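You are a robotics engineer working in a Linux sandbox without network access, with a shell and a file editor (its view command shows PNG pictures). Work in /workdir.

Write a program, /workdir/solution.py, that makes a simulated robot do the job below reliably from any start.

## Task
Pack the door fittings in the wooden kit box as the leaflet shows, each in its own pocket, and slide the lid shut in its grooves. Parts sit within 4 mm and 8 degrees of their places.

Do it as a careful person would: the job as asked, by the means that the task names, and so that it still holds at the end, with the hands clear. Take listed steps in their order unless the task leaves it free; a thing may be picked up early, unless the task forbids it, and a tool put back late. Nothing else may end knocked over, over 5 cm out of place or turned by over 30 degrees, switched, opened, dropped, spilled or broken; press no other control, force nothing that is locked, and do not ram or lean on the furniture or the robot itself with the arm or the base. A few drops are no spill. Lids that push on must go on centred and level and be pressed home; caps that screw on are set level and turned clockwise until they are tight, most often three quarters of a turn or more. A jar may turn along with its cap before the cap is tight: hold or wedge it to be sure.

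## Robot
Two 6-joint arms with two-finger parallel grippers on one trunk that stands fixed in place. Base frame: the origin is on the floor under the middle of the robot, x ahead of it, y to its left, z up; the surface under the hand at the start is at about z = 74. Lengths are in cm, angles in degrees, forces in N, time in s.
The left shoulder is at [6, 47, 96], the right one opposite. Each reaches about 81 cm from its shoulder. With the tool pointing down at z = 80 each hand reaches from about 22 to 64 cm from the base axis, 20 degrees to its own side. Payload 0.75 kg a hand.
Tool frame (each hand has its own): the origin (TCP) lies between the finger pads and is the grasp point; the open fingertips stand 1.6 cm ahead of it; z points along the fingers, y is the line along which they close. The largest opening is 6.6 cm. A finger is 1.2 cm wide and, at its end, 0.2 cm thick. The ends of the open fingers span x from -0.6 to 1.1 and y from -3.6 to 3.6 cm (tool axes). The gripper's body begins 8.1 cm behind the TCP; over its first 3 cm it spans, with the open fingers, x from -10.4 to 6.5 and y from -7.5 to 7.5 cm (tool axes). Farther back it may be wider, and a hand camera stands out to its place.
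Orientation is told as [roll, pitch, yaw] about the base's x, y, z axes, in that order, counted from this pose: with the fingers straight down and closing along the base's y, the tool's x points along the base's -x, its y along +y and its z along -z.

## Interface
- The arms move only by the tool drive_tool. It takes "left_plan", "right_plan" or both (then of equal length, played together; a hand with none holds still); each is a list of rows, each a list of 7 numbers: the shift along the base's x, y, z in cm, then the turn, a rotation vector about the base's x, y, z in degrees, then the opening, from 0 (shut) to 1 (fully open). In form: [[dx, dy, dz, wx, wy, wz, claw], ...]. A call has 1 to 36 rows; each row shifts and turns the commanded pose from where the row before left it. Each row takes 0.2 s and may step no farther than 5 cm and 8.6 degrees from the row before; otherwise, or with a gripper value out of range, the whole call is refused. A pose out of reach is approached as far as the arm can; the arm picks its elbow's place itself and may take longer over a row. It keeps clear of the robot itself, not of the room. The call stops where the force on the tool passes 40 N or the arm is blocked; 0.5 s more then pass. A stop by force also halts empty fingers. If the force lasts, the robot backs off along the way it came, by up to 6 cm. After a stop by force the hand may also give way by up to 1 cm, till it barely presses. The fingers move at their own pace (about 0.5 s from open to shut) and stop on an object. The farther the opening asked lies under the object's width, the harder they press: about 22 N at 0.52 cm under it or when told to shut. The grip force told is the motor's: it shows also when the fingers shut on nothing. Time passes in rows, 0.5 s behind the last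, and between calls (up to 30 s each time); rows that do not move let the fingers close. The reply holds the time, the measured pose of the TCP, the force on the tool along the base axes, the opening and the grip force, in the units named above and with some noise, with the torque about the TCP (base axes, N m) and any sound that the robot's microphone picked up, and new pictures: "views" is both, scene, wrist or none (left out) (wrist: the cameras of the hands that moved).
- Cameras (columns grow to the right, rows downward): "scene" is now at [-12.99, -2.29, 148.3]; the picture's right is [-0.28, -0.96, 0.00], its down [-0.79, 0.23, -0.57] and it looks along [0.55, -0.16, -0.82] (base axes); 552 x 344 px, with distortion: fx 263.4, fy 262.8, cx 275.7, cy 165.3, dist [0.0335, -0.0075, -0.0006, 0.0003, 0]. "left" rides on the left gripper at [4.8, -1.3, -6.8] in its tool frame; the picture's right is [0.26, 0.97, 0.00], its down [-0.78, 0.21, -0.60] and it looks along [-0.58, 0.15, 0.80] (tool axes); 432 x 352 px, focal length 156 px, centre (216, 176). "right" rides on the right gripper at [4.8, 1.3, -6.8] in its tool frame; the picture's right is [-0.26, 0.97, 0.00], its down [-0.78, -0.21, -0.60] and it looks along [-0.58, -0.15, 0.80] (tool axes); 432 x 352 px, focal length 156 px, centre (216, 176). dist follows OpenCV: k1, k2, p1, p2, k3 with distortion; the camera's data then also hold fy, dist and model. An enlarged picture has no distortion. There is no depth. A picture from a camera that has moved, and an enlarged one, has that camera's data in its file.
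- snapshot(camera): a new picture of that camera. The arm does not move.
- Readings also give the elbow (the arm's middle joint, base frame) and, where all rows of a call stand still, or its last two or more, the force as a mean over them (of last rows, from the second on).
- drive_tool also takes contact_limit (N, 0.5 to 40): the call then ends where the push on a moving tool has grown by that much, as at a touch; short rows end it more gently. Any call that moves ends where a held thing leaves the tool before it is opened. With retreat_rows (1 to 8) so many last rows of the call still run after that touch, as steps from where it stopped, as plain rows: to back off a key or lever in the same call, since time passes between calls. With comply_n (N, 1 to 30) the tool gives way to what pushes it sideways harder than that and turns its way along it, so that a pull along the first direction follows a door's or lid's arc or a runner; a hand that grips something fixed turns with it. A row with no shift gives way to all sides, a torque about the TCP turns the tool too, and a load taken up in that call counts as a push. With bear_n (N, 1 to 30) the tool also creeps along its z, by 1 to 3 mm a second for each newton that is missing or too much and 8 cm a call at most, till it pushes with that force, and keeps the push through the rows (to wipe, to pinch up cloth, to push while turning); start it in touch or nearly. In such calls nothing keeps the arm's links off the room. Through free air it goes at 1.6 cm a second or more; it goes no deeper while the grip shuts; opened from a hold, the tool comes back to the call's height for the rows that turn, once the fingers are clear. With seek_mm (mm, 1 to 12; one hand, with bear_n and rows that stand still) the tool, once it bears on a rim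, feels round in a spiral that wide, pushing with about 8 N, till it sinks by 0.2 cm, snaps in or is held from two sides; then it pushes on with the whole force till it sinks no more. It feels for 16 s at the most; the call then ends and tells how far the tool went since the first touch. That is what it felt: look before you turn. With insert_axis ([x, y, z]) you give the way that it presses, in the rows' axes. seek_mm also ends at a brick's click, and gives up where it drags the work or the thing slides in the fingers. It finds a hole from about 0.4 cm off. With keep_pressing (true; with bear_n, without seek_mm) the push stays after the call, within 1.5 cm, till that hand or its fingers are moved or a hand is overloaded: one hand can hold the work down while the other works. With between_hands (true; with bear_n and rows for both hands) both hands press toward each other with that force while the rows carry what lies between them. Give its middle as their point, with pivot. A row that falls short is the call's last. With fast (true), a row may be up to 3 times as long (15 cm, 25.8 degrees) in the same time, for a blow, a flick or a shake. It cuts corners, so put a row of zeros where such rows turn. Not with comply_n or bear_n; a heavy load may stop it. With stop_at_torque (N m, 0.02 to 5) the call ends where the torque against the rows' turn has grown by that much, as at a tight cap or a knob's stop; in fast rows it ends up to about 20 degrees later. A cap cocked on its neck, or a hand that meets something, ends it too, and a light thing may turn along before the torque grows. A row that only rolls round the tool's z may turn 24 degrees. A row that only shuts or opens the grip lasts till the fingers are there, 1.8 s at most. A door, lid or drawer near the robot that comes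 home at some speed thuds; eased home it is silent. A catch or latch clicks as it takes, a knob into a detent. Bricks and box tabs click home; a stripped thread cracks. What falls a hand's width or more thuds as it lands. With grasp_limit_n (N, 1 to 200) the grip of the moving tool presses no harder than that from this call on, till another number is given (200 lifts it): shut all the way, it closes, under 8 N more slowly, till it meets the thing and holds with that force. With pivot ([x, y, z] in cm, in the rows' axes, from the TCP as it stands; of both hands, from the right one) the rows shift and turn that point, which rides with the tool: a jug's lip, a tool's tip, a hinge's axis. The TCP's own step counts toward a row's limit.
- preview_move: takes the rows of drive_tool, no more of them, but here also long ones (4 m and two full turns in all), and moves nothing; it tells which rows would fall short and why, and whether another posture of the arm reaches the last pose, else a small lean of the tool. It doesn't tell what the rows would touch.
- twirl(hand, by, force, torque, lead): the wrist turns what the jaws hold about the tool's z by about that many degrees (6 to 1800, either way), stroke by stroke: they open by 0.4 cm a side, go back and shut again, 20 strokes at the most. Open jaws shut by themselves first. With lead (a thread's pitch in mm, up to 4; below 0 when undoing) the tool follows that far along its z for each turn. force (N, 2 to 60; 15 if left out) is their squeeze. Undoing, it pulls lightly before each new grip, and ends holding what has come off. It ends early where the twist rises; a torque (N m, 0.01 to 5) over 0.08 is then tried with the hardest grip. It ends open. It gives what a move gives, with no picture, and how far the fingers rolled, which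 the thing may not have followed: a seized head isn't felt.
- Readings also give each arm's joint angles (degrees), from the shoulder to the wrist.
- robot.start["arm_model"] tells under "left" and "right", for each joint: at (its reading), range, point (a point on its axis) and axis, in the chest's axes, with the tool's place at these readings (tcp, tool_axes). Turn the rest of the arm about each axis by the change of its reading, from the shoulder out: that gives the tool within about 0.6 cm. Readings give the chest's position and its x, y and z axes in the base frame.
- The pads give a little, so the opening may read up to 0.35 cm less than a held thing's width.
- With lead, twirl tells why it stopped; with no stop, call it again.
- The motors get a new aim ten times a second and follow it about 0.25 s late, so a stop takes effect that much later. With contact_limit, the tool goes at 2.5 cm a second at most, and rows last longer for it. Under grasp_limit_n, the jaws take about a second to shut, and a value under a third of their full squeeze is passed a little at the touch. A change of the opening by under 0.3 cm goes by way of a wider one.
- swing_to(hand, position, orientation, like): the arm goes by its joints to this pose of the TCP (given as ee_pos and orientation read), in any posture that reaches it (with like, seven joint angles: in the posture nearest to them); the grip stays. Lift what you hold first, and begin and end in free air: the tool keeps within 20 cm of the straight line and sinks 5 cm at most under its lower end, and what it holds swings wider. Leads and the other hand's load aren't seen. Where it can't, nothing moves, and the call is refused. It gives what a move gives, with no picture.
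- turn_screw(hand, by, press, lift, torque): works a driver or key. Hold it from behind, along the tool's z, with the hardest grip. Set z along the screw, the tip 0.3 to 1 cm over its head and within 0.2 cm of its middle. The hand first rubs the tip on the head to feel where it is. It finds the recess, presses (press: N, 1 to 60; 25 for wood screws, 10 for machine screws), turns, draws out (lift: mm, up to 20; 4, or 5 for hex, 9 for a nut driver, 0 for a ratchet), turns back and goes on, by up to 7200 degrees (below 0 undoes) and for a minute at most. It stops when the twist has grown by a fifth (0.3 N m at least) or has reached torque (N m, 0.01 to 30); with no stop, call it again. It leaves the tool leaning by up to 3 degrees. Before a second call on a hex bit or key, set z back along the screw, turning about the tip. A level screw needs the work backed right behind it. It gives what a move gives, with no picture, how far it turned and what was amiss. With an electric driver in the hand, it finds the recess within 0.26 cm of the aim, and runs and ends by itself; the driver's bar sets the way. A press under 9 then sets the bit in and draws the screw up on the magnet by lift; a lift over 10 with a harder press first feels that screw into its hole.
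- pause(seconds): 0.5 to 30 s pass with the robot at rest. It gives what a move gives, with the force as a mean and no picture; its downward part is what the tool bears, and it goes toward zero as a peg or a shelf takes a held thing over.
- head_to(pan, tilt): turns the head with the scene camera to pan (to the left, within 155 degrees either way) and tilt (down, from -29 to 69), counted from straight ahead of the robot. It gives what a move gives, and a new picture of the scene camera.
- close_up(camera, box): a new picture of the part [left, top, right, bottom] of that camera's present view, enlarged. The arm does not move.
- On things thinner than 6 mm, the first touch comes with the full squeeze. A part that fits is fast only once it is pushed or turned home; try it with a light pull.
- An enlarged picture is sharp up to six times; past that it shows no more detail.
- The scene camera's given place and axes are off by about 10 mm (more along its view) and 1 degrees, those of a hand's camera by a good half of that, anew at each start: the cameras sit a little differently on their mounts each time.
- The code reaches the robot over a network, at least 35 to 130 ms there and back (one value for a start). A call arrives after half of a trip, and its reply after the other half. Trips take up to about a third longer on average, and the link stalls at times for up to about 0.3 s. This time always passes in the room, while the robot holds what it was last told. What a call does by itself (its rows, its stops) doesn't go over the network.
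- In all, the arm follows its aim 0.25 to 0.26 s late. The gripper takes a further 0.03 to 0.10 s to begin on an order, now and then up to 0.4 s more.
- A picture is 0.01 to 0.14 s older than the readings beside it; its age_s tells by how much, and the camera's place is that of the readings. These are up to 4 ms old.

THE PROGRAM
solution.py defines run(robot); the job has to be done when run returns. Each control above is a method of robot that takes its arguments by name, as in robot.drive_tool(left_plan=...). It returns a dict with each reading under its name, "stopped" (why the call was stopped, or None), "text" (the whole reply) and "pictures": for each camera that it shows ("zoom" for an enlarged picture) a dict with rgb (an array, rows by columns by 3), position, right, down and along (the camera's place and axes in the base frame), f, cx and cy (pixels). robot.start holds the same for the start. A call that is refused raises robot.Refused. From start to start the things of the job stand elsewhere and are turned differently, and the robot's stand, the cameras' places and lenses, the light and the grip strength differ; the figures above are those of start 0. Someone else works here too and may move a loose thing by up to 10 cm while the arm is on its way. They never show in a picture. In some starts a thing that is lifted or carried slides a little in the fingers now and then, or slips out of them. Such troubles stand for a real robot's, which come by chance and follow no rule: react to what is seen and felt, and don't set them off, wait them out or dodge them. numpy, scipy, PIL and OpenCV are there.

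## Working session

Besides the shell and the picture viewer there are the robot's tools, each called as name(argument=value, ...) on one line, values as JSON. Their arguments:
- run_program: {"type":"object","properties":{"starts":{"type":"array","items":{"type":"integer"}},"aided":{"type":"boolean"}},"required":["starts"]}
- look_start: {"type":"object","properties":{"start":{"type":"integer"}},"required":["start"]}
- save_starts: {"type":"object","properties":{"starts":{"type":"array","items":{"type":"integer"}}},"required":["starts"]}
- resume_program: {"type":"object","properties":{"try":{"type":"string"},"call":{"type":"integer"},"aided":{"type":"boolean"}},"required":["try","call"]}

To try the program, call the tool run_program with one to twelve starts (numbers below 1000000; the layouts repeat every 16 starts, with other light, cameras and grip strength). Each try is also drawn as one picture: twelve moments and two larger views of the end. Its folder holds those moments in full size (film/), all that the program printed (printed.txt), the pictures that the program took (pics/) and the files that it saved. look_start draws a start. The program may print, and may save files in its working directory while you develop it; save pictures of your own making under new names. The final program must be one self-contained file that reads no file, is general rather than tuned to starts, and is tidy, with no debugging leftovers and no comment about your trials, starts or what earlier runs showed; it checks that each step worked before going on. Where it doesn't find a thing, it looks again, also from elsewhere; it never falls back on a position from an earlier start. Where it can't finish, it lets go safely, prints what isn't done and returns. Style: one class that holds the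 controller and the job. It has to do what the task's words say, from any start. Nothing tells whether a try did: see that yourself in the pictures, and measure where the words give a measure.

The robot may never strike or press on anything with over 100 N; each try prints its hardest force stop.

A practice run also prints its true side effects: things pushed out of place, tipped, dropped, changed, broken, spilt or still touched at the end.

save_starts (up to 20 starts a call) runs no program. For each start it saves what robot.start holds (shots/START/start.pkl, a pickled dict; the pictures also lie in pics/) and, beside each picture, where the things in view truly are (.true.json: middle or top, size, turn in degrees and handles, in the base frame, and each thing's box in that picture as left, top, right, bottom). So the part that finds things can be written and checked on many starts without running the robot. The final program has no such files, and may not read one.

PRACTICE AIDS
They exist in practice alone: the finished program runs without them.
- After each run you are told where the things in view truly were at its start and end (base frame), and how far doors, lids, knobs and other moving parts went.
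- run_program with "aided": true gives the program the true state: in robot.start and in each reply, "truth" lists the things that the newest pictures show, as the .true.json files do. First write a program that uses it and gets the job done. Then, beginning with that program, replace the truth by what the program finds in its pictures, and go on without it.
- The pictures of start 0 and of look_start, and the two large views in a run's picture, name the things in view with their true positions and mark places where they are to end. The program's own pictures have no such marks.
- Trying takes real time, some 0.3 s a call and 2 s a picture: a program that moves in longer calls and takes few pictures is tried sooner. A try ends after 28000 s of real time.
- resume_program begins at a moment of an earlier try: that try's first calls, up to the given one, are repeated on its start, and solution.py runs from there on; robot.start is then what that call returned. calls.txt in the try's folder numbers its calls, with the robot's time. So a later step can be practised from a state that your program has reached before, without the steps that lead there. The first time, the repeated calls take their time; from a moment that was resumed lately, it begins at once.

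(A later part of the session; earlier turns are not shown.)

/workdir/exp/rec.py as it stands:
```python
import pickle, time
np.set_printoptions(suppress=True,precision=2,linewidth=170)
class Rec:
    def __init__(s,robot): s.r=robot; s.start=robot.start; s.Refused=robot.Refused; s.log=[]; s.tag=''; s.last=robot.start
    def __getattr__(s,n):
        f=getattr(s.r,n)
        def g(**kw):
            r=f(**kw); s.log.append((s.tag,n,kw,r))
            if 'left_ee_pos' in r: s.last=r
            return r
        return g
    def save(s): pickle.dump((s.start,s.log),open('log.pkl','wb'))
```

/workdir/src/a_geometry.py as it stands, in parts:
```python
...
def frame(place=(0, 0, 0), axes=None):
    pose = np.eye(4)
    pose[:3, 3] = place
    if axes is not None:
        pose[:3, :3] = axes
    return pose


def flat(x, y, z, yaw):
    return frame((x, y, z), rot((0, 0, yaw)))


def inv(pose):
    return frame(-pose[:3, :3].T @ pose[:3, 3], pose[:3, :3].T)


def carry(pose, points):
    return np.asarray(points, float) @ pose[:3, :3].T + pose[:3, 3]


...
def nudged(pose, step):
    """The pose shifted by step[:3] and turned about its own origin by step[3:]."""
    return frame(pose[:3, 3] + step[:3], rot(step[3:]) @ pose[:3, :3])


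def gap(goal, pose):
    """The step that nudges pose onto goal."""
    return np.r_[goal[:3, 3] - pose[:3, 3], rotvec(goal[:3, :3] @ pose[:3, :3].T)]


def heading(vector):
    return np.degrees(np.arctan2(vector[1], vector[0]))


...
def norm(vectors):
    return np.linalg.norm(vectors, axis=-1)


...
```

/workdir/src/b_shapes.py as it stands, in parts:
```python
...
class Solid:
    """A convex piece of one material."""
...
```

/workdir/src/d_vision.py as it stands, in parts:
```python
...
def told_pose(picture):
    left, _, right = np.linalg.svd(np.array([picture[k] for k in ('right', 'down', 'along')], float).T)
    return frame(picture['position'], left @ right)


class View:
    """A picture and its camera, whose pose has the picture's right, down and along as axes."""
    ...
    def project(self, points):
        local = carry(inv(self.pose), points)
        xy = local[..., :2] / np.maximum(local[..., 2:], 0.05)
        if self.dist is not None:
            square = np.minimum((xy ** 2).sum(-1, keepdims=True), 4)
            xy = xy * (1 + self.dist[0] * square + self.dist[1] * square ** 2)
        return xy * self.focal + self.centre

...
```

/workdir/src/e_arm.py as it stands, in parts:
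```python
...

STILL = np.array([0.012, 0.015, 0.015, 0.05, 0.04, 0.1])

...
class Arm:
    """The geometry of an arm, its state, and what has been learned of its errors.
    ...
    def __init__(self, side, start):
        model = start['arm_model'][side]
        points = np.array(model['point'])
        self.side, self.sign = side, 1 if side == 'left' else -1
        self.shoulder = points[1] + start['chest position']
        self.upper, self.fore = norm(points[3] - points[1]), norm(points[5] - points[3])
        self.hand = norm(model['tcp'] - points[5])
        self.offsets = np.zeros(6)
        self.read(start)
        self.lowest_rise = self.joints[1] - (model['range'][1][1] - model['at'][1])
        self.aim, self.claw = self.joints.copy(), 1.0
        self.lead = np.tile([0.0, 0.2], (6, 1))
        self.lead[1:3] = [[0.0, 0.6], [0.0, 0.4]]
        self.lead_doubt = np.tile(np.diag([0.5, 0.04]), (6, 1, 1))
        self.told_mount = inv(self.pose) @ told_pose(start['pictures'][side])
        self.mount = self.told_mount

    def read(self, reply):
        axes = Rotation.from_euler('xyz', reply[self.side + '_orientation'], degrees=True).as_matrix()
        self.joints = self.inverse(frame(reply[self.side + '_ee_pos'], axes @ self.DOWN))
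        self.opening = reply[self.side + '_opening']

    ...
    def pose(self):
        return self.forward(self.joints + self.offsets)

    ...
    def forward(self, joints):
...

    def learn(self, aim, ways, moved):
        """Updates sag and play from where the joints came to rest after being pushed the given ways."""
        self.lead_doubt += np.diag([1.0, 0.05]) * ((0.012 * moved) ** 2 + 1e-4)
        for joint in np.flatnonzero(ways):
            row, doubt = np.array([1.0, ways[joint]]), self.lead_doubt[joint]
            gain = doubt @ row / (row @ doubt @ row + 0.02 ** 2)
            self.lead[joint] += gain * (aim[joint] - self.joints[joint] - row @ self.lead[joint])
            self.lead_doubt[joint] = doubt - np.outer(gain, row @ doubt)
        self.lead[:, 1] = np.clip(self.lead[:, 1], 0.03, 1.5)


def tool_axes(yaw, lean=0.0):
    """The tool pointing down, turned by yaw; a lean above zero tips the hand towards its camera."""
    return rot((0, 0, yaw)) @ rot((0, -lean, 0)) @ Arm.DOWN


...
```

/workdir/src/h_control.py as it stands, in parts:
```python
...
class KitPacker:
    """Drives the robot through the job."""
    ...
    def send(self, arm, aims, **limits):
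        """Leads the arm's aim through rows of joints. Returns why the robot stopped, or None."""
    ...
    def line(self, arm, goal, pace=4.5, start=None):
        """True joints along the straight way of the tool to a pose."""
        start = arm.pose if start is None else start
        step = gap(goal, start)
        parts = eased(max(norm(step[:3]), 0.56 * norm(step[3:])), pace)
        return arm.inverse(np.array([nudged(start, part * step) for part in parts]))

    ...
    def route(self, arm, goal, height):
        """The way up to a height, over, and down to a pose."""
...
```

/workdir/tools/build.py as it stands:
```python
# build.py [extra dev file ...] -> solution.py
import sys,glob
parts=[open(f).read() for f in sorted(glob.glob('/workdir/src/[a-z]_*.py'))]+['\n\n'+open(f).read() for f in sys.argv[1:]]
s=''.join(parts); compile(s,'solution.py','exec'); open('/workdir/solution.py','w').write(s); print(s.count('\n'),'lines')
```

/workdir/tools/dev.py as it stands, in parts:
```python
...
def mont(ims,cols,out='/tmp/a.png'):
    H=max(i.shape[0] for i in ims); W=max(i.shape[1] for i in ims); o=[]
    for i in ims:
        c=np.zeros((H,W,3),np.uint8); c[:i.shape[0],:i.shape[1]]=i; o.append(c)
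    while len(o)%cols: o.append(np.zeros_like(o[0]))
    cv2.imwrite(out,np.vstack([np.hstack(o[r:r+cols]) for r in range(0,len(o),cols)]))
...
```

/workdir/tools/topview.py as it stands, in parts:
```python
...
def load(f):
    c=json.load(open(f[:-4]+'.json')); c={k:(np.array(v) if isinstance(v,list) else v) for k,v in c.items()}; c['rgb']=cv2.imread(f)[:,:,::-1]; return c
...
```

View /tmp/a.png

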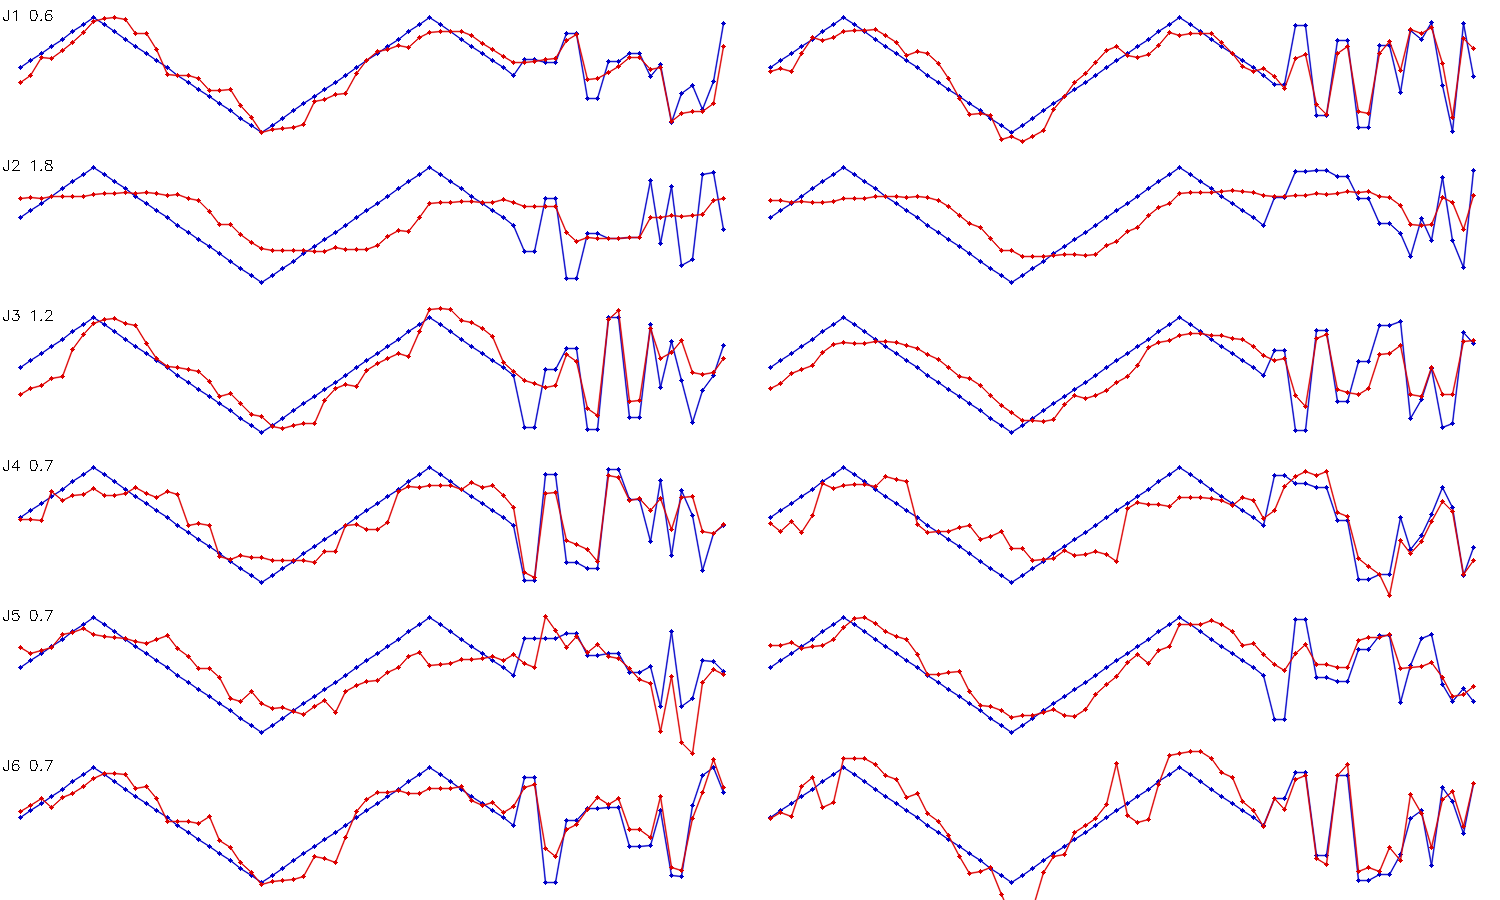

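```bash
cd /workdir; cat > exp/e3.py <<'E'
def run(robot):
    R=Rec(robot); k=KitPacker(R); a=k.right; out=open('out.txt','w')
    a.aim=a.joints+[0,.9,-.5,0,.2,0]
    g=frame((36,-3,86),tool_axes(20,0))
    k.send(a,k.route(a,g,88)); q0=a.aim.copy(); k.send(a,np.array([q0]*3)); P0=a.pose
    def show(tag): print(tag,R.last['t'],a.joints-q0,gap(a.pose,P0),file=out)
    def drv(rows,tag,**kw):
        r=R.drive_tool(right_plan=[list(map(float,x))+[1.0] for x in rows],**kw); a.read(r); show(tag)
    Z=[0]*6
    for i in range(7): drv([Z],'hold1')
    for i in range(4): drv([Z]*10,'hold10')
    for i in range(4): a.read(R.pause(seconds=1)); show('pause')
    for i in range(10): drv([[0,0,0.001*(-1)**i,0,0,0]],'tiny')
    for i in range(6): drv([[0,0,0.001*(-1)**j,0,0,0] for j in range(6)],'tiny6')
    for i in range(5):
        drv([[0,0,2,0,0,0],Z,Z],'up'); drv([[0,0,-2,0,0,0],Z,Z],'down')
    for i in range(4):
        drv([[0,0,.25,0,0,0]]*8,'slowup'); drv([[0,0,-.25,0,0,0]]*8,'slowdown')
    for i in range(3):
        drv([[0,0,2,0,0,0],Z,Z],'up'); drv([[0,0,-.5,0,0,0]]*4,'limitdown',contact_limit=20)
    print(R.last['text'],file=out)
E
python3 tools/build.py exp/rec.py exp/e3.py
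```

```text
759 lines
```

run_program(starts=[3], aided=true)

```text
start 3: the program ran to its end; ended at 82 s after 57 calls; force stops 0; side effects: none; picture: runs/009_start3/film.png
truly, at the start (base frame, cm): wooden kit box middle [55.8, 0.7, 77.4], turned -93.0 degrees; sliding lid middle [34.6, -1.1, 75.2], turned -88.0 degrees; wall spacer middle [40.5, 21.2, 75.9], turned -8.0 degrees; wall spacer middle [63.7, 24.4, 75.9], turned -110.0 degrees; wall spacer middle [31.4, 27.9, 75.9], turned 32.0 degrees; wall spacer middle [29.1, 19.8, 75.9], turned -144.0 degrees; coach screw middle [48.3, 32.5, 76.0], turned -89.0 degrees; coach screw middle [48.4, 29.1, 76.0], turned -89.0 degrees; coach screw middle [44.1, 37.3, 74.6], turned -90.0 degrees; coach screw middle [39.0, 30.1, 74.6], turned -85.0 degrees; track stop middle [33.9, -25.4, 75.8], turned 30.0 degrees; track stop middle [39.9, -24.6, 75.8], turned -73.0 degrees; anti-jump disc middle [55.2, -24.8, 74.9], turned 11.0 degrees; anti-jump disc middle [43.8, -36.8, 74.9], turned 167.0 degrees; floor guide middle [29.7, -39.5, 75.7], turned 84.0 degrees; wax pot middle [47.0, -24.5, 76.3], turned 132.0 degrees
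truly, at the end (base frame, cm): wooden kit box middle [55.8, 0.7, 77.4], turned -93.0 degrees; sliding lid middle [34.6, -1.1, 75.2], turned -88.0 degrees; wall spacer middle [40.5, 21.2, 75.9], turned -8.0 degrees; wall spacer middle [63.7, 24.4, 75.9], turned -110.0 degrees; wall spacer middle [31.4, 27.9, 75.9], turned 32.0 degrees; wall spacer middle [29.1, 19.8, 75.9], turned -144.0 degrees; coach screw middle [48.3, 32.5, 76.0], turned -89.0 degrees; coach screw middle [48.4, 29.1, 76.0], turned -89.0 degrees; coach screw middle [44.1, 37.3, 74.6], turned -90.0 degrees; coach screw middle [39.0, 30.1, 74.6], turned -85.0 degrees; track stop middle [33.9, -25.4, 75.8], turned 30.0 degrees; track stop middle [39.9, -24.6, 75.8], turned -73.0 degrees; anti-jump disc middle [55.2, -24.8, 74.9], turned 11.0 degrees; anti-jump disc middle [43.8, -36.8, 74.9], turned 167.0 degrees; floor guide middle [29.7, -39.5, 75.7], turned 84.0 degrees; wax pot middle [47.0, -24.5, 76.3], turned 132.0 degrees
```

```bash
cd /workdir; head -60 runs/009_start3/out.txt | sed 's/  */ /g'
```

```text
hold1 4.6 [-0.14 -0.65 -0.19 0.09 0.34 0.14] [-0.03 0. -0.04 0. -0. 0. ]
hold1 5.4 [-0.13 -0.64 -0.11 0.09 0.27 0.04] [-0.04 -0.01 -0.07 -0. 0. 0.1 ]
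hold1 6.1 [-0.12 -0.64 -0.07 0.09 0.23 0.05] [-0.05 -0.01 -0.09 -0. 0. 0.1 ]
hold1 6.9 [-0.12 -0.71 -0.17 0.06 0.41 0.06] [-0.06 -0.03 -0.1 -0.13 0.06 0.1 ]
hold1 7.7 [-0.11 -0.71 -0.14 0.06 0.37 0.07] [-0.07 -0.03 -0.12 -0.13 0.06 0.1 ]
hold1 8.5 [-0.1 -0.72 -0.09 0.06 0.31 0.08] [-0.08 -0.03 -0.15 -0.13 0.06 0.1 ]
hold1 9.3 [-0.11 -0.71 -0.04 0.06 0.27 0.07] [-0.08 -0.04 -0.17 -0.13 0.06 0.1 ]
hold10 11.9 [-0.09 -0.69 0.1 0.07 0.15 0.09] [-0.11 -0.05 -0.22 -0.13 0.06 0.1 ]
hold10 14.5 [-0.05 -0.8 0.01 0.04 0.27 0.13] [-0.14 -0.05 -0.28 -0.26 0.12 0.1 ]
hold10 17.1 [-0.04 -0.79 0.12 0.04 0.17 0.14] [-0.16 -0.06 -0.32 -0.26 0.12 0.1 ]
hold10 19.7 [-0.05 -0.86 0.07 0.04 0.15 0.13] [-0.14 -0.05 -0.36 -0.26 0.12 0.1 ]
pause 21.3 [-0.05 -0.87 0.08 0.04 0.13 0.13] [-0.14 -0.05 -0.38 -0.26 0.12 0.1 ]
pause 22.8 [-0.06 -0.94 0. 0.1 0.22 0. ] [-0.15 -0.05 -0.4 -0.29 0.21 0.2 ]
pause 24.4 [-0.04 -1.01 -0.09 0.02 0.3 0.05] [-0.14 -0.05 -0.42 -0.38 0.18 0.2 ]
pause 26.0 [-0.03 -1.01 -0.05 0.02 0.26 0.06] [-0.15 -0.05 -0.44 -0.38 0.18 0.2 ]
tiny 26.8 [-0.03 -1.02 -0.05 0.02 0.25 0.06] [-0.15 -0.05 -0.45 -0.38 0.18 0.2 ]
tiny 27.6 [-0.04 -1.01 -0. 0.02 0.22 0.05] [-0.15 -0.06 -0.46 -0.38 0.18 0.2 ]
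tiny 28.4 [-0.04 -1.01 0. 0.02 0.2 0.05] [-0.15 -0.06 -0.47 -0.38 0.18 0.2 ]
tiny 29.2 [-0.04 -0.98 0.06 0.02 0.18 0.05] [-0.16 -0.07 -0.47 -0.38 0.18 0.2 ]
tiny 30.0 [-0.03 -0.98 0.09 0.02 0.15 0.06] [-0.17 -0.07 -0.48 -0.38 0.18 0.2 ]
tiny 30.8 [-0.03 -0.98 0.1 0.02 0.14 0.06] [-0.17 -0.07 -0.49 -0.38 0.18 0.2 ]
tiny 31.5 [-0.03 -0.98 0.1 0.02 0.14 0.06] [-0.17 -0.07 -0.49 -0.38 0.18 0.2 ]
tiny 32.3 [-0.03 -0.99 0.1 0.02 0.13 0.06] [-0.17 -0.07 -0.5 -0.38 0.18 0.2 ]
tiny 33.1 [-0.03 -1. 0.11 0.02 0.11 0.06] [-0.17 -0.07 -0.51 -0.38 0.18 0.2 ]
tiny 33.9 [-0.03 -1. 0.12 0.02 0.1 0.06] [-0.17 -0.07 -0.52 -0.38 0.18 0.2 ]
tiny6 35.7 [-0.05 -1.08 0.02 0.08 0.2 0.02] [-0.17 -0.07 -0.54 -0.42 0.27 0.2 ]
tiny6 37.5 [-0.05 -1.1 0.03 0.08 0.18 0.02] [-0.17 -0.07 -0.56 -0.42 0.27 0.2 ]
tiny6 39.3 [-0.05 -1.1 0.04 0.08 0.16 0.02] [-0.17 -0.07 -0.57 -0.42 0.27 0.2 ]
tiny6 41.1 [-0.05 -1.12 0.05 0.08 0.13 0.02] [-0.17 -0.07 -0.59 -0.42 0.27 0.2 ]
tiny6 42.9 [-0.01 -1.13 0.05 -0.01 0.18 0.09] [-0.19 -0.08 -0.6 -0.51 0.24 0.21]
tiny6 44.6 [-0. -1.11 0.13 -0.01 0.13 0.09] [-0.2 -0.09 -0.62 -0.51 0.24 0.21]
up 45.8 [-0.03 -1.07 -1.6 0.03 2.98 0.03] [-0.26 -0.2 0.3 -1.38 0.88 0.22]
down 47.0 [-0.02 -1.2 -0.88 0.04 0.77 0.06] [-0.05 0.13 -0.2 -0.26 0.12 0.2 ]
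up 48.2 [ 0.05 -1.12 -1.62 0.01 3.08 0.12] [-0.34 -0.19 0.26 -1.51 0.94 0.23]
down 49.4 [ 0.07 -1.14 -0.53 0.08 0.69 0.04] [-0.21 0.07 -0.32 -0.42 0.27 0.3 ]
up 50.6 [ 0.06 -1.08 -1.37 0.01 2.87 0.03] [-0.37 -0.22 0.17 -1.51 0.94 0.33]
down 51.8 [ 0.06 -1.09 -0.01 0.04 -0. 0.05] [-0.2 0.05 -0.54 -0.26 0.12 0.3 ]
up 53.0 [ 0.09 -1.11 -0.79 0.05 2.49 0.04] [-0.49 -0.33 -0.14 -1.67 1.1 0.33]
down 54.1 [ 0.13 -1.13 -0.27 0.02 0.36 0.12] [-0.25 0.08 -0.44 -0.38 0.18 0.3 ]
up 55.3 [ 0.11 -1.05 -0.93 0.05 2.68 0.07] [-0.5 -0.31 -0.02 -1.67 1.1 0.33]
down 56.5 [ 0.11 -1.07 -0.22 0.08 0.45 0.08] [-0.27 0.04 -0.41 -0.42 0.27 0.3 ]
slowup 58.7 [ 0.04 -1.04 -0.6 0.03 2.5 0.1 ] [-0.5 -0.43 -0.17 -1.8 1.16 0.24]
slowdown 60.9 [ 0.06 -0.92 0.31 0.02 -0.01 0.05] [-0.26 -0.06 -0.54 -0.38 0.18 0.3 ]
slowup 63.1 [ 0.05 -0.98 -0.77 -0.01 2.51 0.12] [-0.44 -0.36 -0.03 -1.64 1. 0.23]
slowdown 65.3 [ 0.03 -0.94 -0.43 0.06 0.43 0.01] [-0.13 0.11 -0.19 -0.13 0.06 0.3 ]
slowup 67.5 [ 0.04 -0.98 -1.07 0.01 2.67 0.11] [-0.39 -0.28 0.11 -1.51 0.94 0.23]
slowdown 69.7 [ 0.06 -0.91 -0.09 -0.04 0.32 0.06] [-0.19 0. -0.33 -0.35 0.09 0.3 ]
slowup 71.8 [ 0.06 -0.94 -0.77 -0.01 2.55 0.13] [-0.45 -0.36 0. -1.64 1. 0.23]
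slowdown 74.0 [ 0.05 -0.91 -0.13 -0.04 0.36 0.05] [-0.18 0. -0.31 -0.35 0.09 0.3 ]
up 75.2 [ 0.02 -0.86 -1.05 0.01 2.77 0.09] [-0.39 -0.31 0.22 -1.51 0.94 0.23]
limitdown 76.6 [ 0.04 -0.93 -0.45 0.06 0.46 0.02] [-0.14 0.12 -0.17 -0.13 0.06 0.3 ]
up 77.8 [ 0.04 -0.8 -0.39 0.01 2.17 0.01] [-0.46 -0.39 -0.06 -1.51 0.94 0.33]
limitdown 79.2 [ 0.06 -0.88 0.12 0.02 0.23 0.05] [-0.25 -0.04 -0.4 -0.38 0.18 0.3 ]
up 80.4 [ 0.05 -0.86 -0.8 -0.01 2.66 0.02] [-0.45 -0.37 0.09 -1.64 1. 0.33]
limitdown 81.8 [ 0.1 -0.87 -0.21 -0.02 0.34 0.11] [-0.2 0.08 -0.23 -0.22 0.03 0.3 ]
t: 81.8
left_ee_pos: [35.2, 22.61, 105.04]
left_orientation: [0.5, 0.6, 0.0]
left_wrist_force: [0.1, -0.3, 0.2]
left_torque: [0.0, 0.02, -0.01]
```

```bash
cd /workdir; python3 - <<'E' | sed 's/  */ /g'
exec(open('/workdir/tools/dev.py').read())
st,log=pickle.load(open('runs/008_start3/log.pkl','rb')); a=Arm('right',st)
D=[]
for tag,n,kw,r in log:
    a.read(r); j=np.array(r['right_joint angles']); e=np.array(r['right_elbow'])-a.shoulder
    q=np.array([j[0],78.76-j[1],j[3]-11.23,j[4],j[5],j[6]])
    D.append(np.r_[a.joints-q,heading(e)-q[0],np.degrees(np.arcsin(e[2]/norm(e)))-q[1],gap(a.pose,a.forward(q))])
D=np.array(D); np.set_printoptions(precision=3)
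print('std',D[2:68].std(0)); print(D[2:14].round(2))
for run in('007_start0','007_start3'):
  st,log=pickle.load(open(f'runs/{run}/log.pkl','rb'))
  for h in('left','right'):
    a=Arm(h,st); M=[];M2=[]
    for tag,n,kw,r in log:
        if h+'_ee_pos' in r: a.read(r); j=np.array(r[h+'_joint angles'])
        if n=='snapshot' and kw['camera']==h:
            p=r['pictures'][h]; M.append(carry(inv(a.pose),p['position']))
            s=-a.sign; q=np.array([s*j[0],78.76-j[1],j[3]-11.23,s*j[4],j[5],s*j[6]]); M2.append(carry(inv(a.forward(q)),p['position']))
    print(run,h,np.mean(M,0),np.std(M,0),'by joints',np.mean(M2,0),np.std(M2,0))
print([ (n,list(r.keys())) for tag,n,kw,r in log if n=='snapshot'][0])
E
```

```text
std [0.033 0.044 0.07 0.037 0.062 0.049 0.076 0.059 0.025 0.026 0.032 0.054 0.045 0.056]
[[ 0.05 -0. -0.05 -0.03 0.08 0.02 -0.06 0.06 -0.03 0.02 0.03 -0.04 -0.01 0.03]
 [ 0.02 0.04 -0.04 -0.03 0.01 0.1 0.01 -0. 0.01 0.02 0.05 0.04 -0.07 -0.07]
 [ 0.01 -0. -0.07 -0.05 0.04 0.09 0.04 0.07 0.02 0.01 0.03 -0.01 -0.06 -0.07]
 [-0. 0.05 0.07 -0. -0.02 -0.02 0.04 0.07 -0.01 -0.02 0.01 0. -0. 0.02]
 [ 0.08 0.06 0.01 -0.11 -0.06 0.09 0.04 0.07 -0.02 0.04 0.05 0.03 -0.15 0.02]
 [-0.04 0.07 0.08 -0.05 -0.03 0.15 -0.16 0.07 0.03 -0.04 0.02 -0.01 -0.06 -0.17]
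 [-0.03 0.07 -0.02 -0.03 0.02 0.04 0.06 0.03 0.04 -0.01 0.07 0.04 -0.06 -0.06]
 [-0.02 0.03 0.11 0.04 -0.06 0.04 -0.04 -0.07 -0.01 -0.03 -0.02 0.01 0.03 -0.06]
 [ 0.01 0.04 0. -0.05 -0.09 0.09 -0.04 -0.07 0.02 0.03 0.03 0.08 -0.11 -0.06]
 [ 0.02 0.05 0.02 -0.05 -0. 0.1 -0.04 -0.07 -0.01 0. 0.03 -0. -0.05 -0.06]
 [ 0.01 0.07 0.01 -0.03 -0.01 0.08 -0.04 -0.07 0.01 0.01 0.06 0.04 -0.06 -0.06]
 [-0.04 0.06 0.08 0.05 -0.04 0.01 0.06 -0.07 0.01 -0.02 0.02 0.05 0.03 -0.07]]
007_start0 left [ 4.698 -1.251 -6.783] [0.055 0.07 0.019] by joints [ 4.697 -1.254 -6.762] [0.06 0.078 0.029]
007_start0 right [ 4.782 1.224 -6.857] [0.041 0.045 0.02 ] by joints [ 4.768 1.221 -6.855] [0.041 0.062 0.029]
007_start3 left [ 4.738 -1.211 -6.79 ] [0.067 0.045 0.02 ] by joints [ 4.744 -1.209 -6.812] [0.072 0.049 0.024]
007_start3 right [ 4.733 1.22 -6.849] [0.06 0.042 0.017] by joints [ 4.736 1.23 -6.848] [0.064 0.045 0.034]
('snapshot', ['stopped', 'text', 'taken', 'truth', 'pictures'])
```

```bash
cd /workdir; tail -n 5 runs/007_start0/out.txt | head -3 | cut -c1-200; python3 - <<'E' | sed 's/  */ /g'
exec(open('/workdir/tools/dev.py').read())
np.set_printoptions(precision=3)
P,R=pickle.load(open('/workdir/tools/boxba2.pkl','rb'))
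st=pickle.load(open('/workdir/shots/0/start.pkl','rb'))
for h in('right','left'):
    a=Arm(h,st); Q=[];Cb=[];told=[]
    for tag,pic,last,T in R:
        if tag!=h: continue
        T=T@frame((0,0,-0.14)); a.read(last); Q.append(a.joints); Cb.append(inv(T)@told_pose(pic)); told.append(carry(inv(a.pose),pic['position']))
    Q=np.array(Q);Cb=np.array(Cb);told=np.array(told); told-=told.mean(0)
    def res(x,raw=False):
        B=flat(37.1+x[0],-4.4+x[1],74,-86+x[2]); M=nudged(a.told_mount,x[9:15]); C=a.forward(Q+x[3:9])
        g=np.array([gap(inv(c)@B@cb,M) for c,cb in zip(C,Cb)])
        return g if raw else np.r_[(g/[.03,.03,.03,.15,.15,.1]).ravel(),x[:3]/[.05,.05,.3],x[3:9]/2,x[9:12]/.5,x[12:15]/.6]
    s=least_squares(res,np.zeros(15)); g=res(s.x,True)
    print(h,s.x[3:],'rms',g.std(0),'told std',told.std(0),'corr',[np.corrcoef(g[:,i],told[:,i])[0,1].round(2) for i in range(3)],'rms after',(g[:,:3]-told).std(0))
    if h=='right':
        for i in range(10): print(Q[i].round(0),g[i].round(2),told[i].round(2))
E
```

```text
route  right t 323.3 [-0.22  0.55 -1.47  0.19  3.76  1.49] | sag [ 1.71 -1.11  1.02 -0.93 -1.1   1.77] play [0.03 1.3  0.37 0.95 0.21 0.76]
[[-0.71 -0.07 -0.23  1.98  0.58  0.8   1.04 -0.68 -0.87 -0.08  0.3   0.14]
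 [ 0.    0.22  0.08  0.46  0.09 -1.45 -0.98  0.48  0.56  0.03  0.73 -0.25]] 0.6924604412678261
right [-0.337 -0.019 -0.056 0.615 0.162 -1.612 -0.985 0.46 0.44 -0.023 0.72 -0.23 ] rms [0.047 0.046 0.028 0.097 0.108 0.056] told std [0.053 0.054 0.018] corr [np.float64(0.15), np.float64(-0.06), np.float64(0.28)] rms after [0.065 0.073 0.029]
[46. 63. 97. -4. 41. 27.] [ 0.01 0.02 -0.02 0.02 0.08 -0.02] [ 0.04 -0.04 -0.01]
[ 47. 57. 81. -0. 66. 142.] [-0.08 0.03 0.02 0.11 0.17 0.03] [-0.11 -0.03 0.01]
[47. 53. 76. -3. 56. 26.] [-0.05 0.07 -0.02 0.15 0.21 -0.02] [ 0.04 -0.04 -0.01]
[54. 38. 49. -3. 85. 72.] [ 0.05 -0.01 0. 0.01 -0.19 -0.01] [-0.01 -0.08 -0.01]
[ 49. 53. 74. 1. 52. -56.] [-0.01 -0.03 0.05 -0.02 -0.07 -0.01] [ 0.02 0.05 -0.01]
[ 46. 41. 57. 3. 82. -142.] [-0.03 -0.01 -0.01 -0.06 0.13 -0.01] [-0.06 0.07 0.03]
[ 53. 50. 67. -1. 62. -12.] [-0.05 -0.07 -0.02 -0.17 -0.01 -0.02] [ 0.03 0.01 -0.01]
[ 50. 30. 32. -1. 90. 131.] [0.01 0.06 0.04 0.07 0.03 0.05] [-0.09 -0.07 0.02]
[ 44. 54. 73. 0. 73. -41.] [ 0.07 0.02 0.04 0.07 -0.04 -0.02] [0.06 0.02 0.03]
[ 48. 48. 60. 2. 83. -97.] [ 0.03 0.04 0.02 0.04 -0.05 -0.04] [-0.06 0.08 0.02]
left [-0.668 -0.307 -0.459 1.977 0.549 0.764 1.014 -0.66 -0.956 -0.039 0.359 0.113] rms [0.037 0.036 0.04 0.103 0.094 0.048] told std [0.061 0.05 0.016] corr [np.float64(-0.11), np.float64(0.35), np.float64(0.21)] rms after [0.075 0.05 0.04 ]
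```

```bash
cd /workdir; cat > exp/e3.py <<'E'
def run(robot):
    R=Rec(robot); k=KitPacker(R); a=k.right; out=open('out.txt','w')
    a.aim=a.joints+[0,.9,-.5,0,.2,0]
    g=frame((36,-3,86),tool_axes(20,0))
    k.send(a,k.route(a,g,88)); q0=a.aim.copy()
    def seq(tag,d,n,sub=1,hold=0):
        k.send(a,(a.aim+np.sign(d)*[.5,2.5,1.2,.6,.6,.6])[None]); E=[]
        for i in range(n):
            k.send(a,np.array([a.aim+d*min(j+1,sub)/sub for j in range(sub+hold)])); E.append(a.aim-a.joints)
        E=np.array(E); print(tag,file=out)
        for j in np.flatnonzero(d): print('  J',j+1,' '.join('%.2f'%x for x in E[:,j]),file=out)
    for s in(.01,.03,-.1,.3,-1):
        seq('J1 step %g'%s,np.array([s,0,0,0,0,0]),16)
    seq('J1 .3 in 6 rows',np.array([.3,0,0,0,0,0]),12,6)
    seq('J1 -.3 + holds',np.array([-.3,0,0,0,0,0]),12,1,4)
    for s in(.02,-.1):
        seq('all step %g'%s,np.array([s,s,s,s,s,s]),18)
    R.save()
E
python3 tools/build.py exp/rec.py exp/e3.py
```

```text
756 lines
```

run_program(starts=[3], aided=true)

```text
start 3: the program ran to its end; ended at 142 s after 150 calls; force stops 0; side effects: none; picture: runs/010_start3/film.png
truly, at the start (base frame, cm): wooden kit box middle [55.8, 0.7, 77.4], turned -93.0 degrees; sliding lid middle [34.6, -1.1, 75.2], turned -88.0 degrees; wall spacer middle [40.5, 21.2, 75.9], turned -8.0 degrees; wall spacer middle [63.7, 24.4, 75.9], turned -110.0 degrees; wall spacer middle [31.4, 27.9, 75.9], turned 32.0 degrees; wall spacer middle [29.1, 19.8, 75.9], turned -144.0 degrees; coach screw middle [48.3, 32.5, 76.0], turned -89.0 degrees; coach screw middle [48.4, 29.1, 76.0], turned -89.0 degrees; coach screw middle [44.1, 37.3, 74.6], turned -90.0 degrees; coach screw middle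 [39.0, 30.1, 74.6], turned -85.0 degrees; track stop middle [33.9, -25.4, 75.8], turned 30.0 degrees; track stop middle [39.9, -24.6, 75.8], turned -73.0 degrees; anti-jump disc middle [55.2, -24.8, 74.9], turned 11.0 degrees; anti-jump disc middle [43.8, -36.8, 74.9], turned 167.0 degrees; floor guide middle [29.7, -39.5, 75.7], turned 84.0 degrees; wax pot middle [47.0, -24.5, 76.3], turned 132.0 degrees
truly, at the end (base frame, cm): wooden kit box middle [55.8, 0.7, 77.4], turned -93.0 degrees; sliding lid middle [34.6, -1.1, 75.2], turned -88.0 degrees; wall spacer middle [40.5, 21.2, 75.9], turned -8.0 degrees; wall spacer middle [63.7, 24.4, 75.9], turned -110.0 degrees; wall spacer middle [31.4, 27.9, 75.9], turned 32.0 degrees; wall spacer middle [29.1, 19.8, 75.9], turned -144.0 degrees; coach screw middle [48.3, 32.5, 76.0], turned -89.0 degrees; coach screw middle [48.4, 29.1, 76.0], turned -89.0 degrees; coach screw middle [44.1, 37.3, 74.6], turned -90.0 degrees; coach screw middle [39.0, 30.1, 74.6], turned -85.0 degrees; track stop middle [33.9, -25.4, 75.8], turned 30.0 degrees; track stop middle [39.9, -24.6, 75.8], turned -73.0 degrees; anti-jump disc middle [55.2, -24.8, 74.9], turned 11.0 degrees; anti-jump disc middle [43.8, -36.8, 74.9], turned 167.0 degrees; floor guide middle [29.7, -39.5, 75.7], turned 84.0 degrees; wax pot middle [47.0, -24.5, 76.3], turned 132.0 degrees
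```

```bash
cd /workdir; cat runs/010_start3/out.txt
```

```text
J1 step 0.01
  J 1 0.18 0.17 0.17 0.12 0.13 0.09 0.09 0.10 0.03 0.04 -0.00 0.00 0.00 0.01 0.04 0.06
J1 step 0.03
  J 1 0.09 0.08 0.10 0.07 0.07 0.07 0.09 0.12 0.09 0.11 0.13 0.09 0.06 0.04 0.04 0.01
J1 step -0.1
  J 1 -0.30 -0.26 -0.30 -0.23 -0.27 -0.26 -0.28 -0.24 -0.24 -0.32 -0.28 -0.27 -0.36 -0.32 -0.29 -0.35
J1 step 0.3
  J 1 -0.05 -0.06 0.08 0.07 0.02 -0.01 0.01 0.03 0.05 0.08 0.10 0.08 0.07 0.01 0.06 0.19
J1 step -1
  J 1 -0.08 -0.18 -0.16 -0.13 -0.13 -0.21 -0.19 -0.24 -0.18 -0.23 -0.14 -0.18 -0.12 -0.24 -0.16 -0.20
J1 .3 in 6 rows
  J 1 0.07 0.04 0.12 0.28 0.17 0.17 0.30 0.30 0.32 0.49 0.51 0.49
J1 -.3 + holds
  J 1 -0.10 0.12 -0.09 -0.12 0.00 -0.04 -0.00 0.13 0.04 -0.03 0.14 0.05
all step 0.02
  J 1 0.43 0.41 0.43 0.43 0.45 0.45 0.38 0.30 0.32 0.34 0.38 0.39 0.29 0.33 0.34 0.36 0.23 0.27
  J 2 3.74 3.68 3.65 3.65 3.45 3.42 3.31 3.34 3.34 3.36 3.32 3.29 3.25 3.20 3.21 3.22 3.20 3.17
  J 3 1.54 1.59 1.56 1.56 1.29 1.08 1.05 0.97 0.96 1.03 0.97 0.91 0.84 0.75 0.79 0.82 0.78 0.72
  J 4 0.07 0.09 0.11 0.13 0.17 0.21 0.14 0.24 0.26 0.14 0.07 0.09 0.19 0.13 0.15 0.17 0.27 0.21
  J 5 -0.57 -0.66 -0.64 -0.62 -0.67 -0.60 -0.61 -0.53 -0.51 -0.56 -0.45 -0.40 -0.41 -0.30 -0.30 -0.31 -0.32 -0.22
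  J 6 0.35 0.33 0.35 0.35 0.38 0.37 0.32 0.23 0.24 0.30 0.36 0.37 0.25 0.32 0.32 0.34 0.30 0.35
all step -0.1
  J 1 0.02 0.03 0.10 0.03 0.05 0.11 0.06 -0.02 0.05 0.04 0.04 0.20 0.19 0.11 0.15 0.21 0.11 0.09
  J 2 1.05 0.90 0.82 0.67 0.64 0.70 1.10 1.13 1.04 1.01 0.90 0.91 1.18 1.12 1.07 0.90 1.09 0.99
  J 3 0.38 0.17 0.12 -0.06 -0.16 -0.18 0.59 0.68 0.66 0.68 0.53 0.60 0.88 0.85 0.73 0.50 0.64 0.53
  J 4 -0.18 -0.17 -0.27 -0.30 -0.31 -0.41 -0.07 -0.17 -0.23 -0.33 -0.37 -0.47 -0.28 -0.35 -0.51 -0.46 -0.21 -0.22
  J 5 -0.49 -0.24 -0.37 -0.35 -0.09 -0.11 -0.49 -0.67 -0.61 -0.76 -0.74 -0.90 -0.96 -0.86 -0.97 -0.61 -0.88 -0.67
  J 6 -0.19 0.19 0.26 0.27 0.26 0.32 0.25 0.17 0.13 0.21 0.10 0.26 0.26 0.17 0.13 0.64 0.54 0.39
```

```bash
cd /workdir
python3 - <<'E'
s=open('/workdir/src/e_arm.py').read()
a=s.index("        self.aim, self.claw ="); b=s.index("        self.told_mount =")
s=s[:a]+"        self.aim, self.claw = self.joints + self.sag(self.joints), 1.0\n"+s[b:]
a=s.index("    def learn(self"); b=s.index("def tool_axes")
s=s[:a]+'''    @staticmethod
    def sag(joints):
        upper, fore = np.cos(np.radians([joints[1], joints[1] - joints[2]]))
        return np.array([0, 1.1 * upper + 0.45 * fore, -0.45 * fore, 0, 0, 0])

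    @staticmethod
    def play(joints):
        return np.array([0.11, 0.85 + 0.35 * np.cos(np.radians(joints[1])), 0.42, 0.16, 0.18, 0.15])

    def reckon_aim(self, ways):
        """Infers the aim, which drifts, from where the free joints rest after being pushed the given ways."""
        middle, play = self.joints + self.sag(self.joints), self.play(self.joints)
        self.aim = np.where(ways, middle + ways * play, np.clip(self.aim, middle - play, middle + play))


'''+s[b:]
s=s.replace("STILL = np.array([0.012, 0.015, 0.015, 0.05, 0.04, 0.1])","STILL = np.array([0.025, 0.05, 0.07, 0.1, 0.08, 0.15])")
open('/workdir/src/e_arm.py','w').write(s)
E
python3 - <<'E'
exec(open('/workdir/tools/dev.py').read())
ims=[]
for run in('007_start0','007_start3'):
    st,log=pickle.load(open(f'runs/{run}/log.pkl','rb'))
    F=[(n,kw,r) for tag,n,kw,r in log if tag=='finger' and n in('snapshot','close_up')]
    for i in ([10,11,15,19] if run[-1]=='0' else [0,1,5,9]):
        p=list(F[i][2]['pictures'].values())[0]; ims.append((255*(p['rgb'][:,:,::-1]/255)**.55).astype(np.uint8))
st,log=pickle.load(open(f'runs/007_start0/log.pkl','rb'))
for tag,n,kw,r in log:
    if tag=='hand' and n=='close_up': ims.append(cv2.resize((255*(r['pictures']['zoom']['rgb'][:,60:492,::-1]/255)**.45).astype(np.uint8),None,fx=1,fy=1))
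mont(ims,4)
E
```

```text
(no output)
```

View /tmp/a.png

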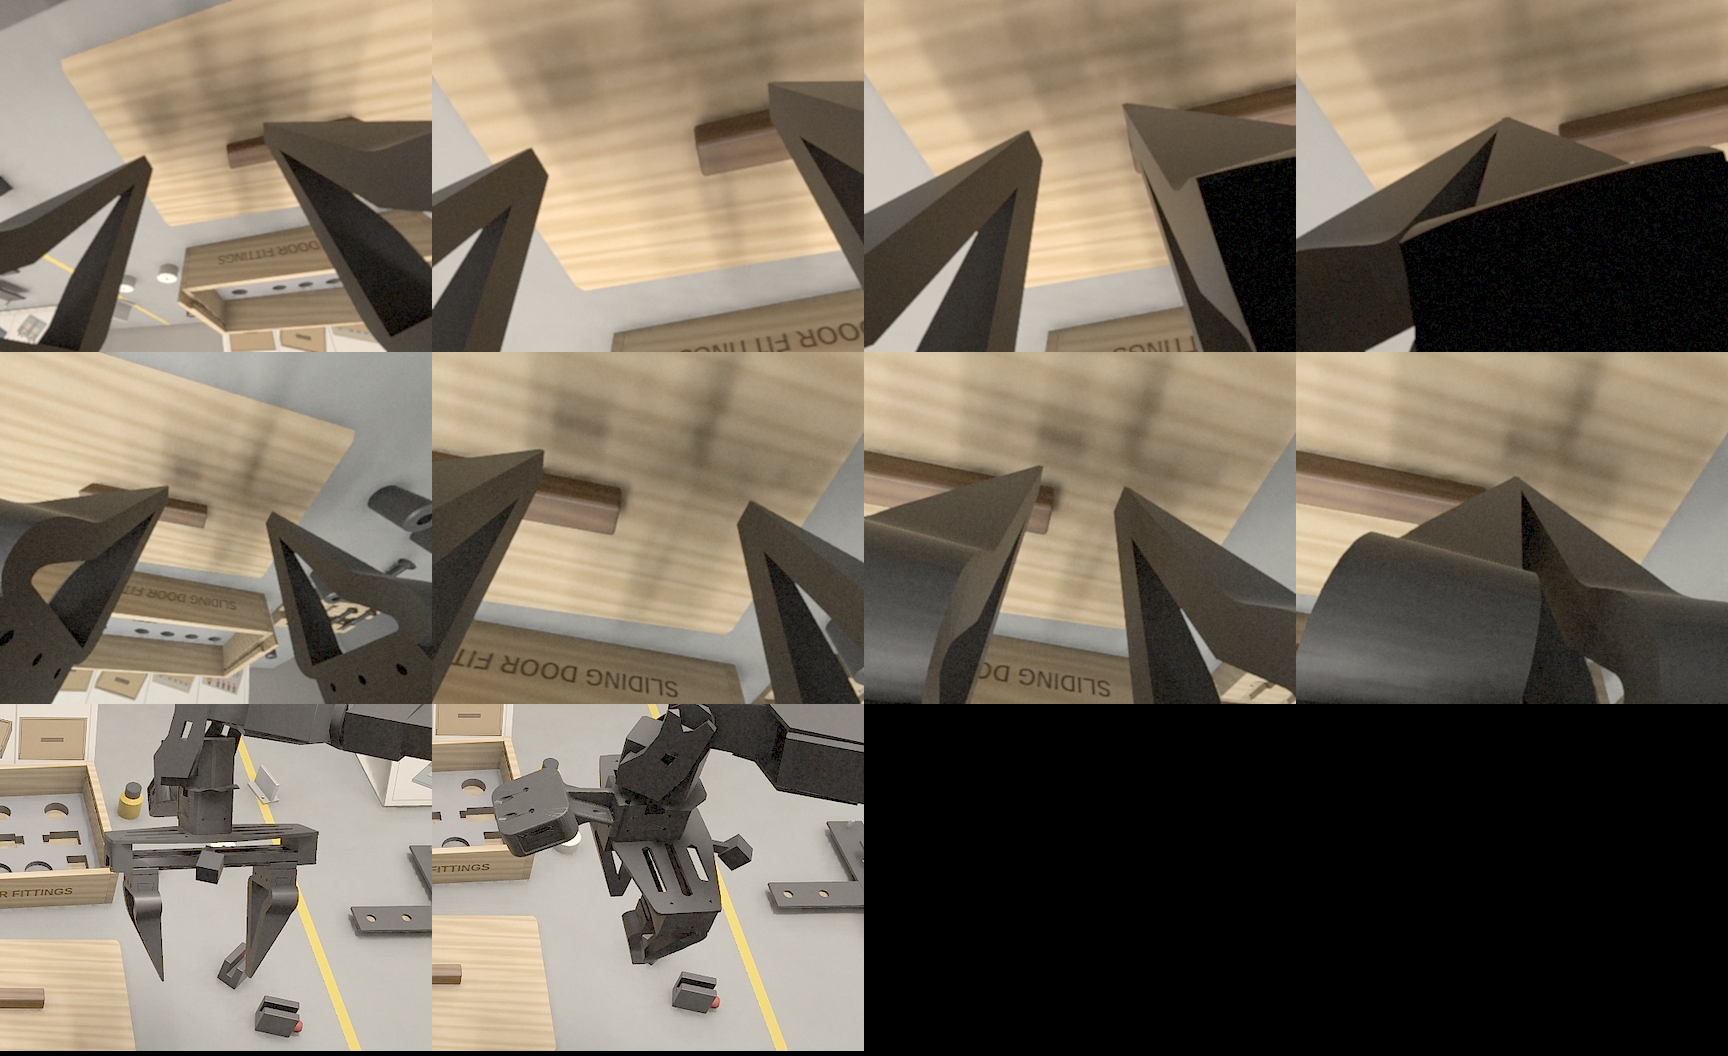

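```bash
cd /workdir; cat > tools/fing.py <<'E'
exec(open('/workdir/tools/dev.py').read())
def load():
    V=[]
    for run in('007_start0','007_start3'):
        st,log=pickle.load(open(f'runs/{run}/log.pkl','rb')); data,err,marks,mounts=pickle.load(open(f'runs/{run}/data.pkl','rb'))
        for tag,n,kw,r in log:
            if 'left_opening' in r: last=r
            if tag=='finger' and n in('snapshot','close_up'):
                h=kw['camera']; V.append((run+h,View(list(r['pictures'].values())[0],mounts[h=='right']),last[h+'_opening'],n))
    return V
def hulls(P,op,knuckle=True):
    out=[]
    for s in(1,-1):
        def ring(z,x0,x1,y0,y1,x2=None,x3=None): return [[x0,s*(op/2+y0),z],[x1,s*(op/2+y0),z],[x0 if x2 is None else x2,s*(op/2+y1),z],[x1 if x3 is None else x3,s*(op/2+y1),z]]
        out.append(np.array(ring(P['zt'],P['xa'],P['xb'],P['y0'],P['y1'])+ring(-3,P['xc'],P['xd'],P['y2'],P['y3'],P['xc2'],P['xd2'])))
    return out
if __name__=='__main__':
    V=load(); print([(k,op) for k,v,op,n in V[:10:2]]); print([v.pose[:3,3] for k,v,op,n in V[::10]])
    ims=[]
    for i in(21,23,25,11,13,15):
        k,v,op,n=V[i]; im=cv2.resize((255*(v.rgb[:,:,::-1]/255)**.5).astype(np.uint8),None,fx=1.3,fy=1.3)
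        P=dict(zt=1.6,xa=-.45,xb=.75,y0=0,y1=.2,xc=-1.6,xd=2.6,y2=.15,y3=1.6,xc2=-1.6,xd2=2.6)
        for c in hulls(P,op):
            for a,b in Solid(c,'finger').segments:
                p=(v.project(np.array([a,b]))*1.3).astype(int); cv2.line(im,tuple(map(int,p[0])),tuple(map(int,p[1])),(0,255,0),1,cv2.LINE_AA)
        ims.append(im)
    mont(ims,3)
E
python3 tools/fing.py
```

```text
[('007_start0left', 6.6), ('007_start0left', 4.0), ('007_start0left', 2.6), ('007_start0left', 1.0), ('007_start0left', 0.0)]
[array([ 5.69, -1.97, -7.67]), array([ 3.81,  1.66, -6.28]), array([ 4.92, -1.63, -7.28]), array([ 4.84,  1.51, -6.19])]
```

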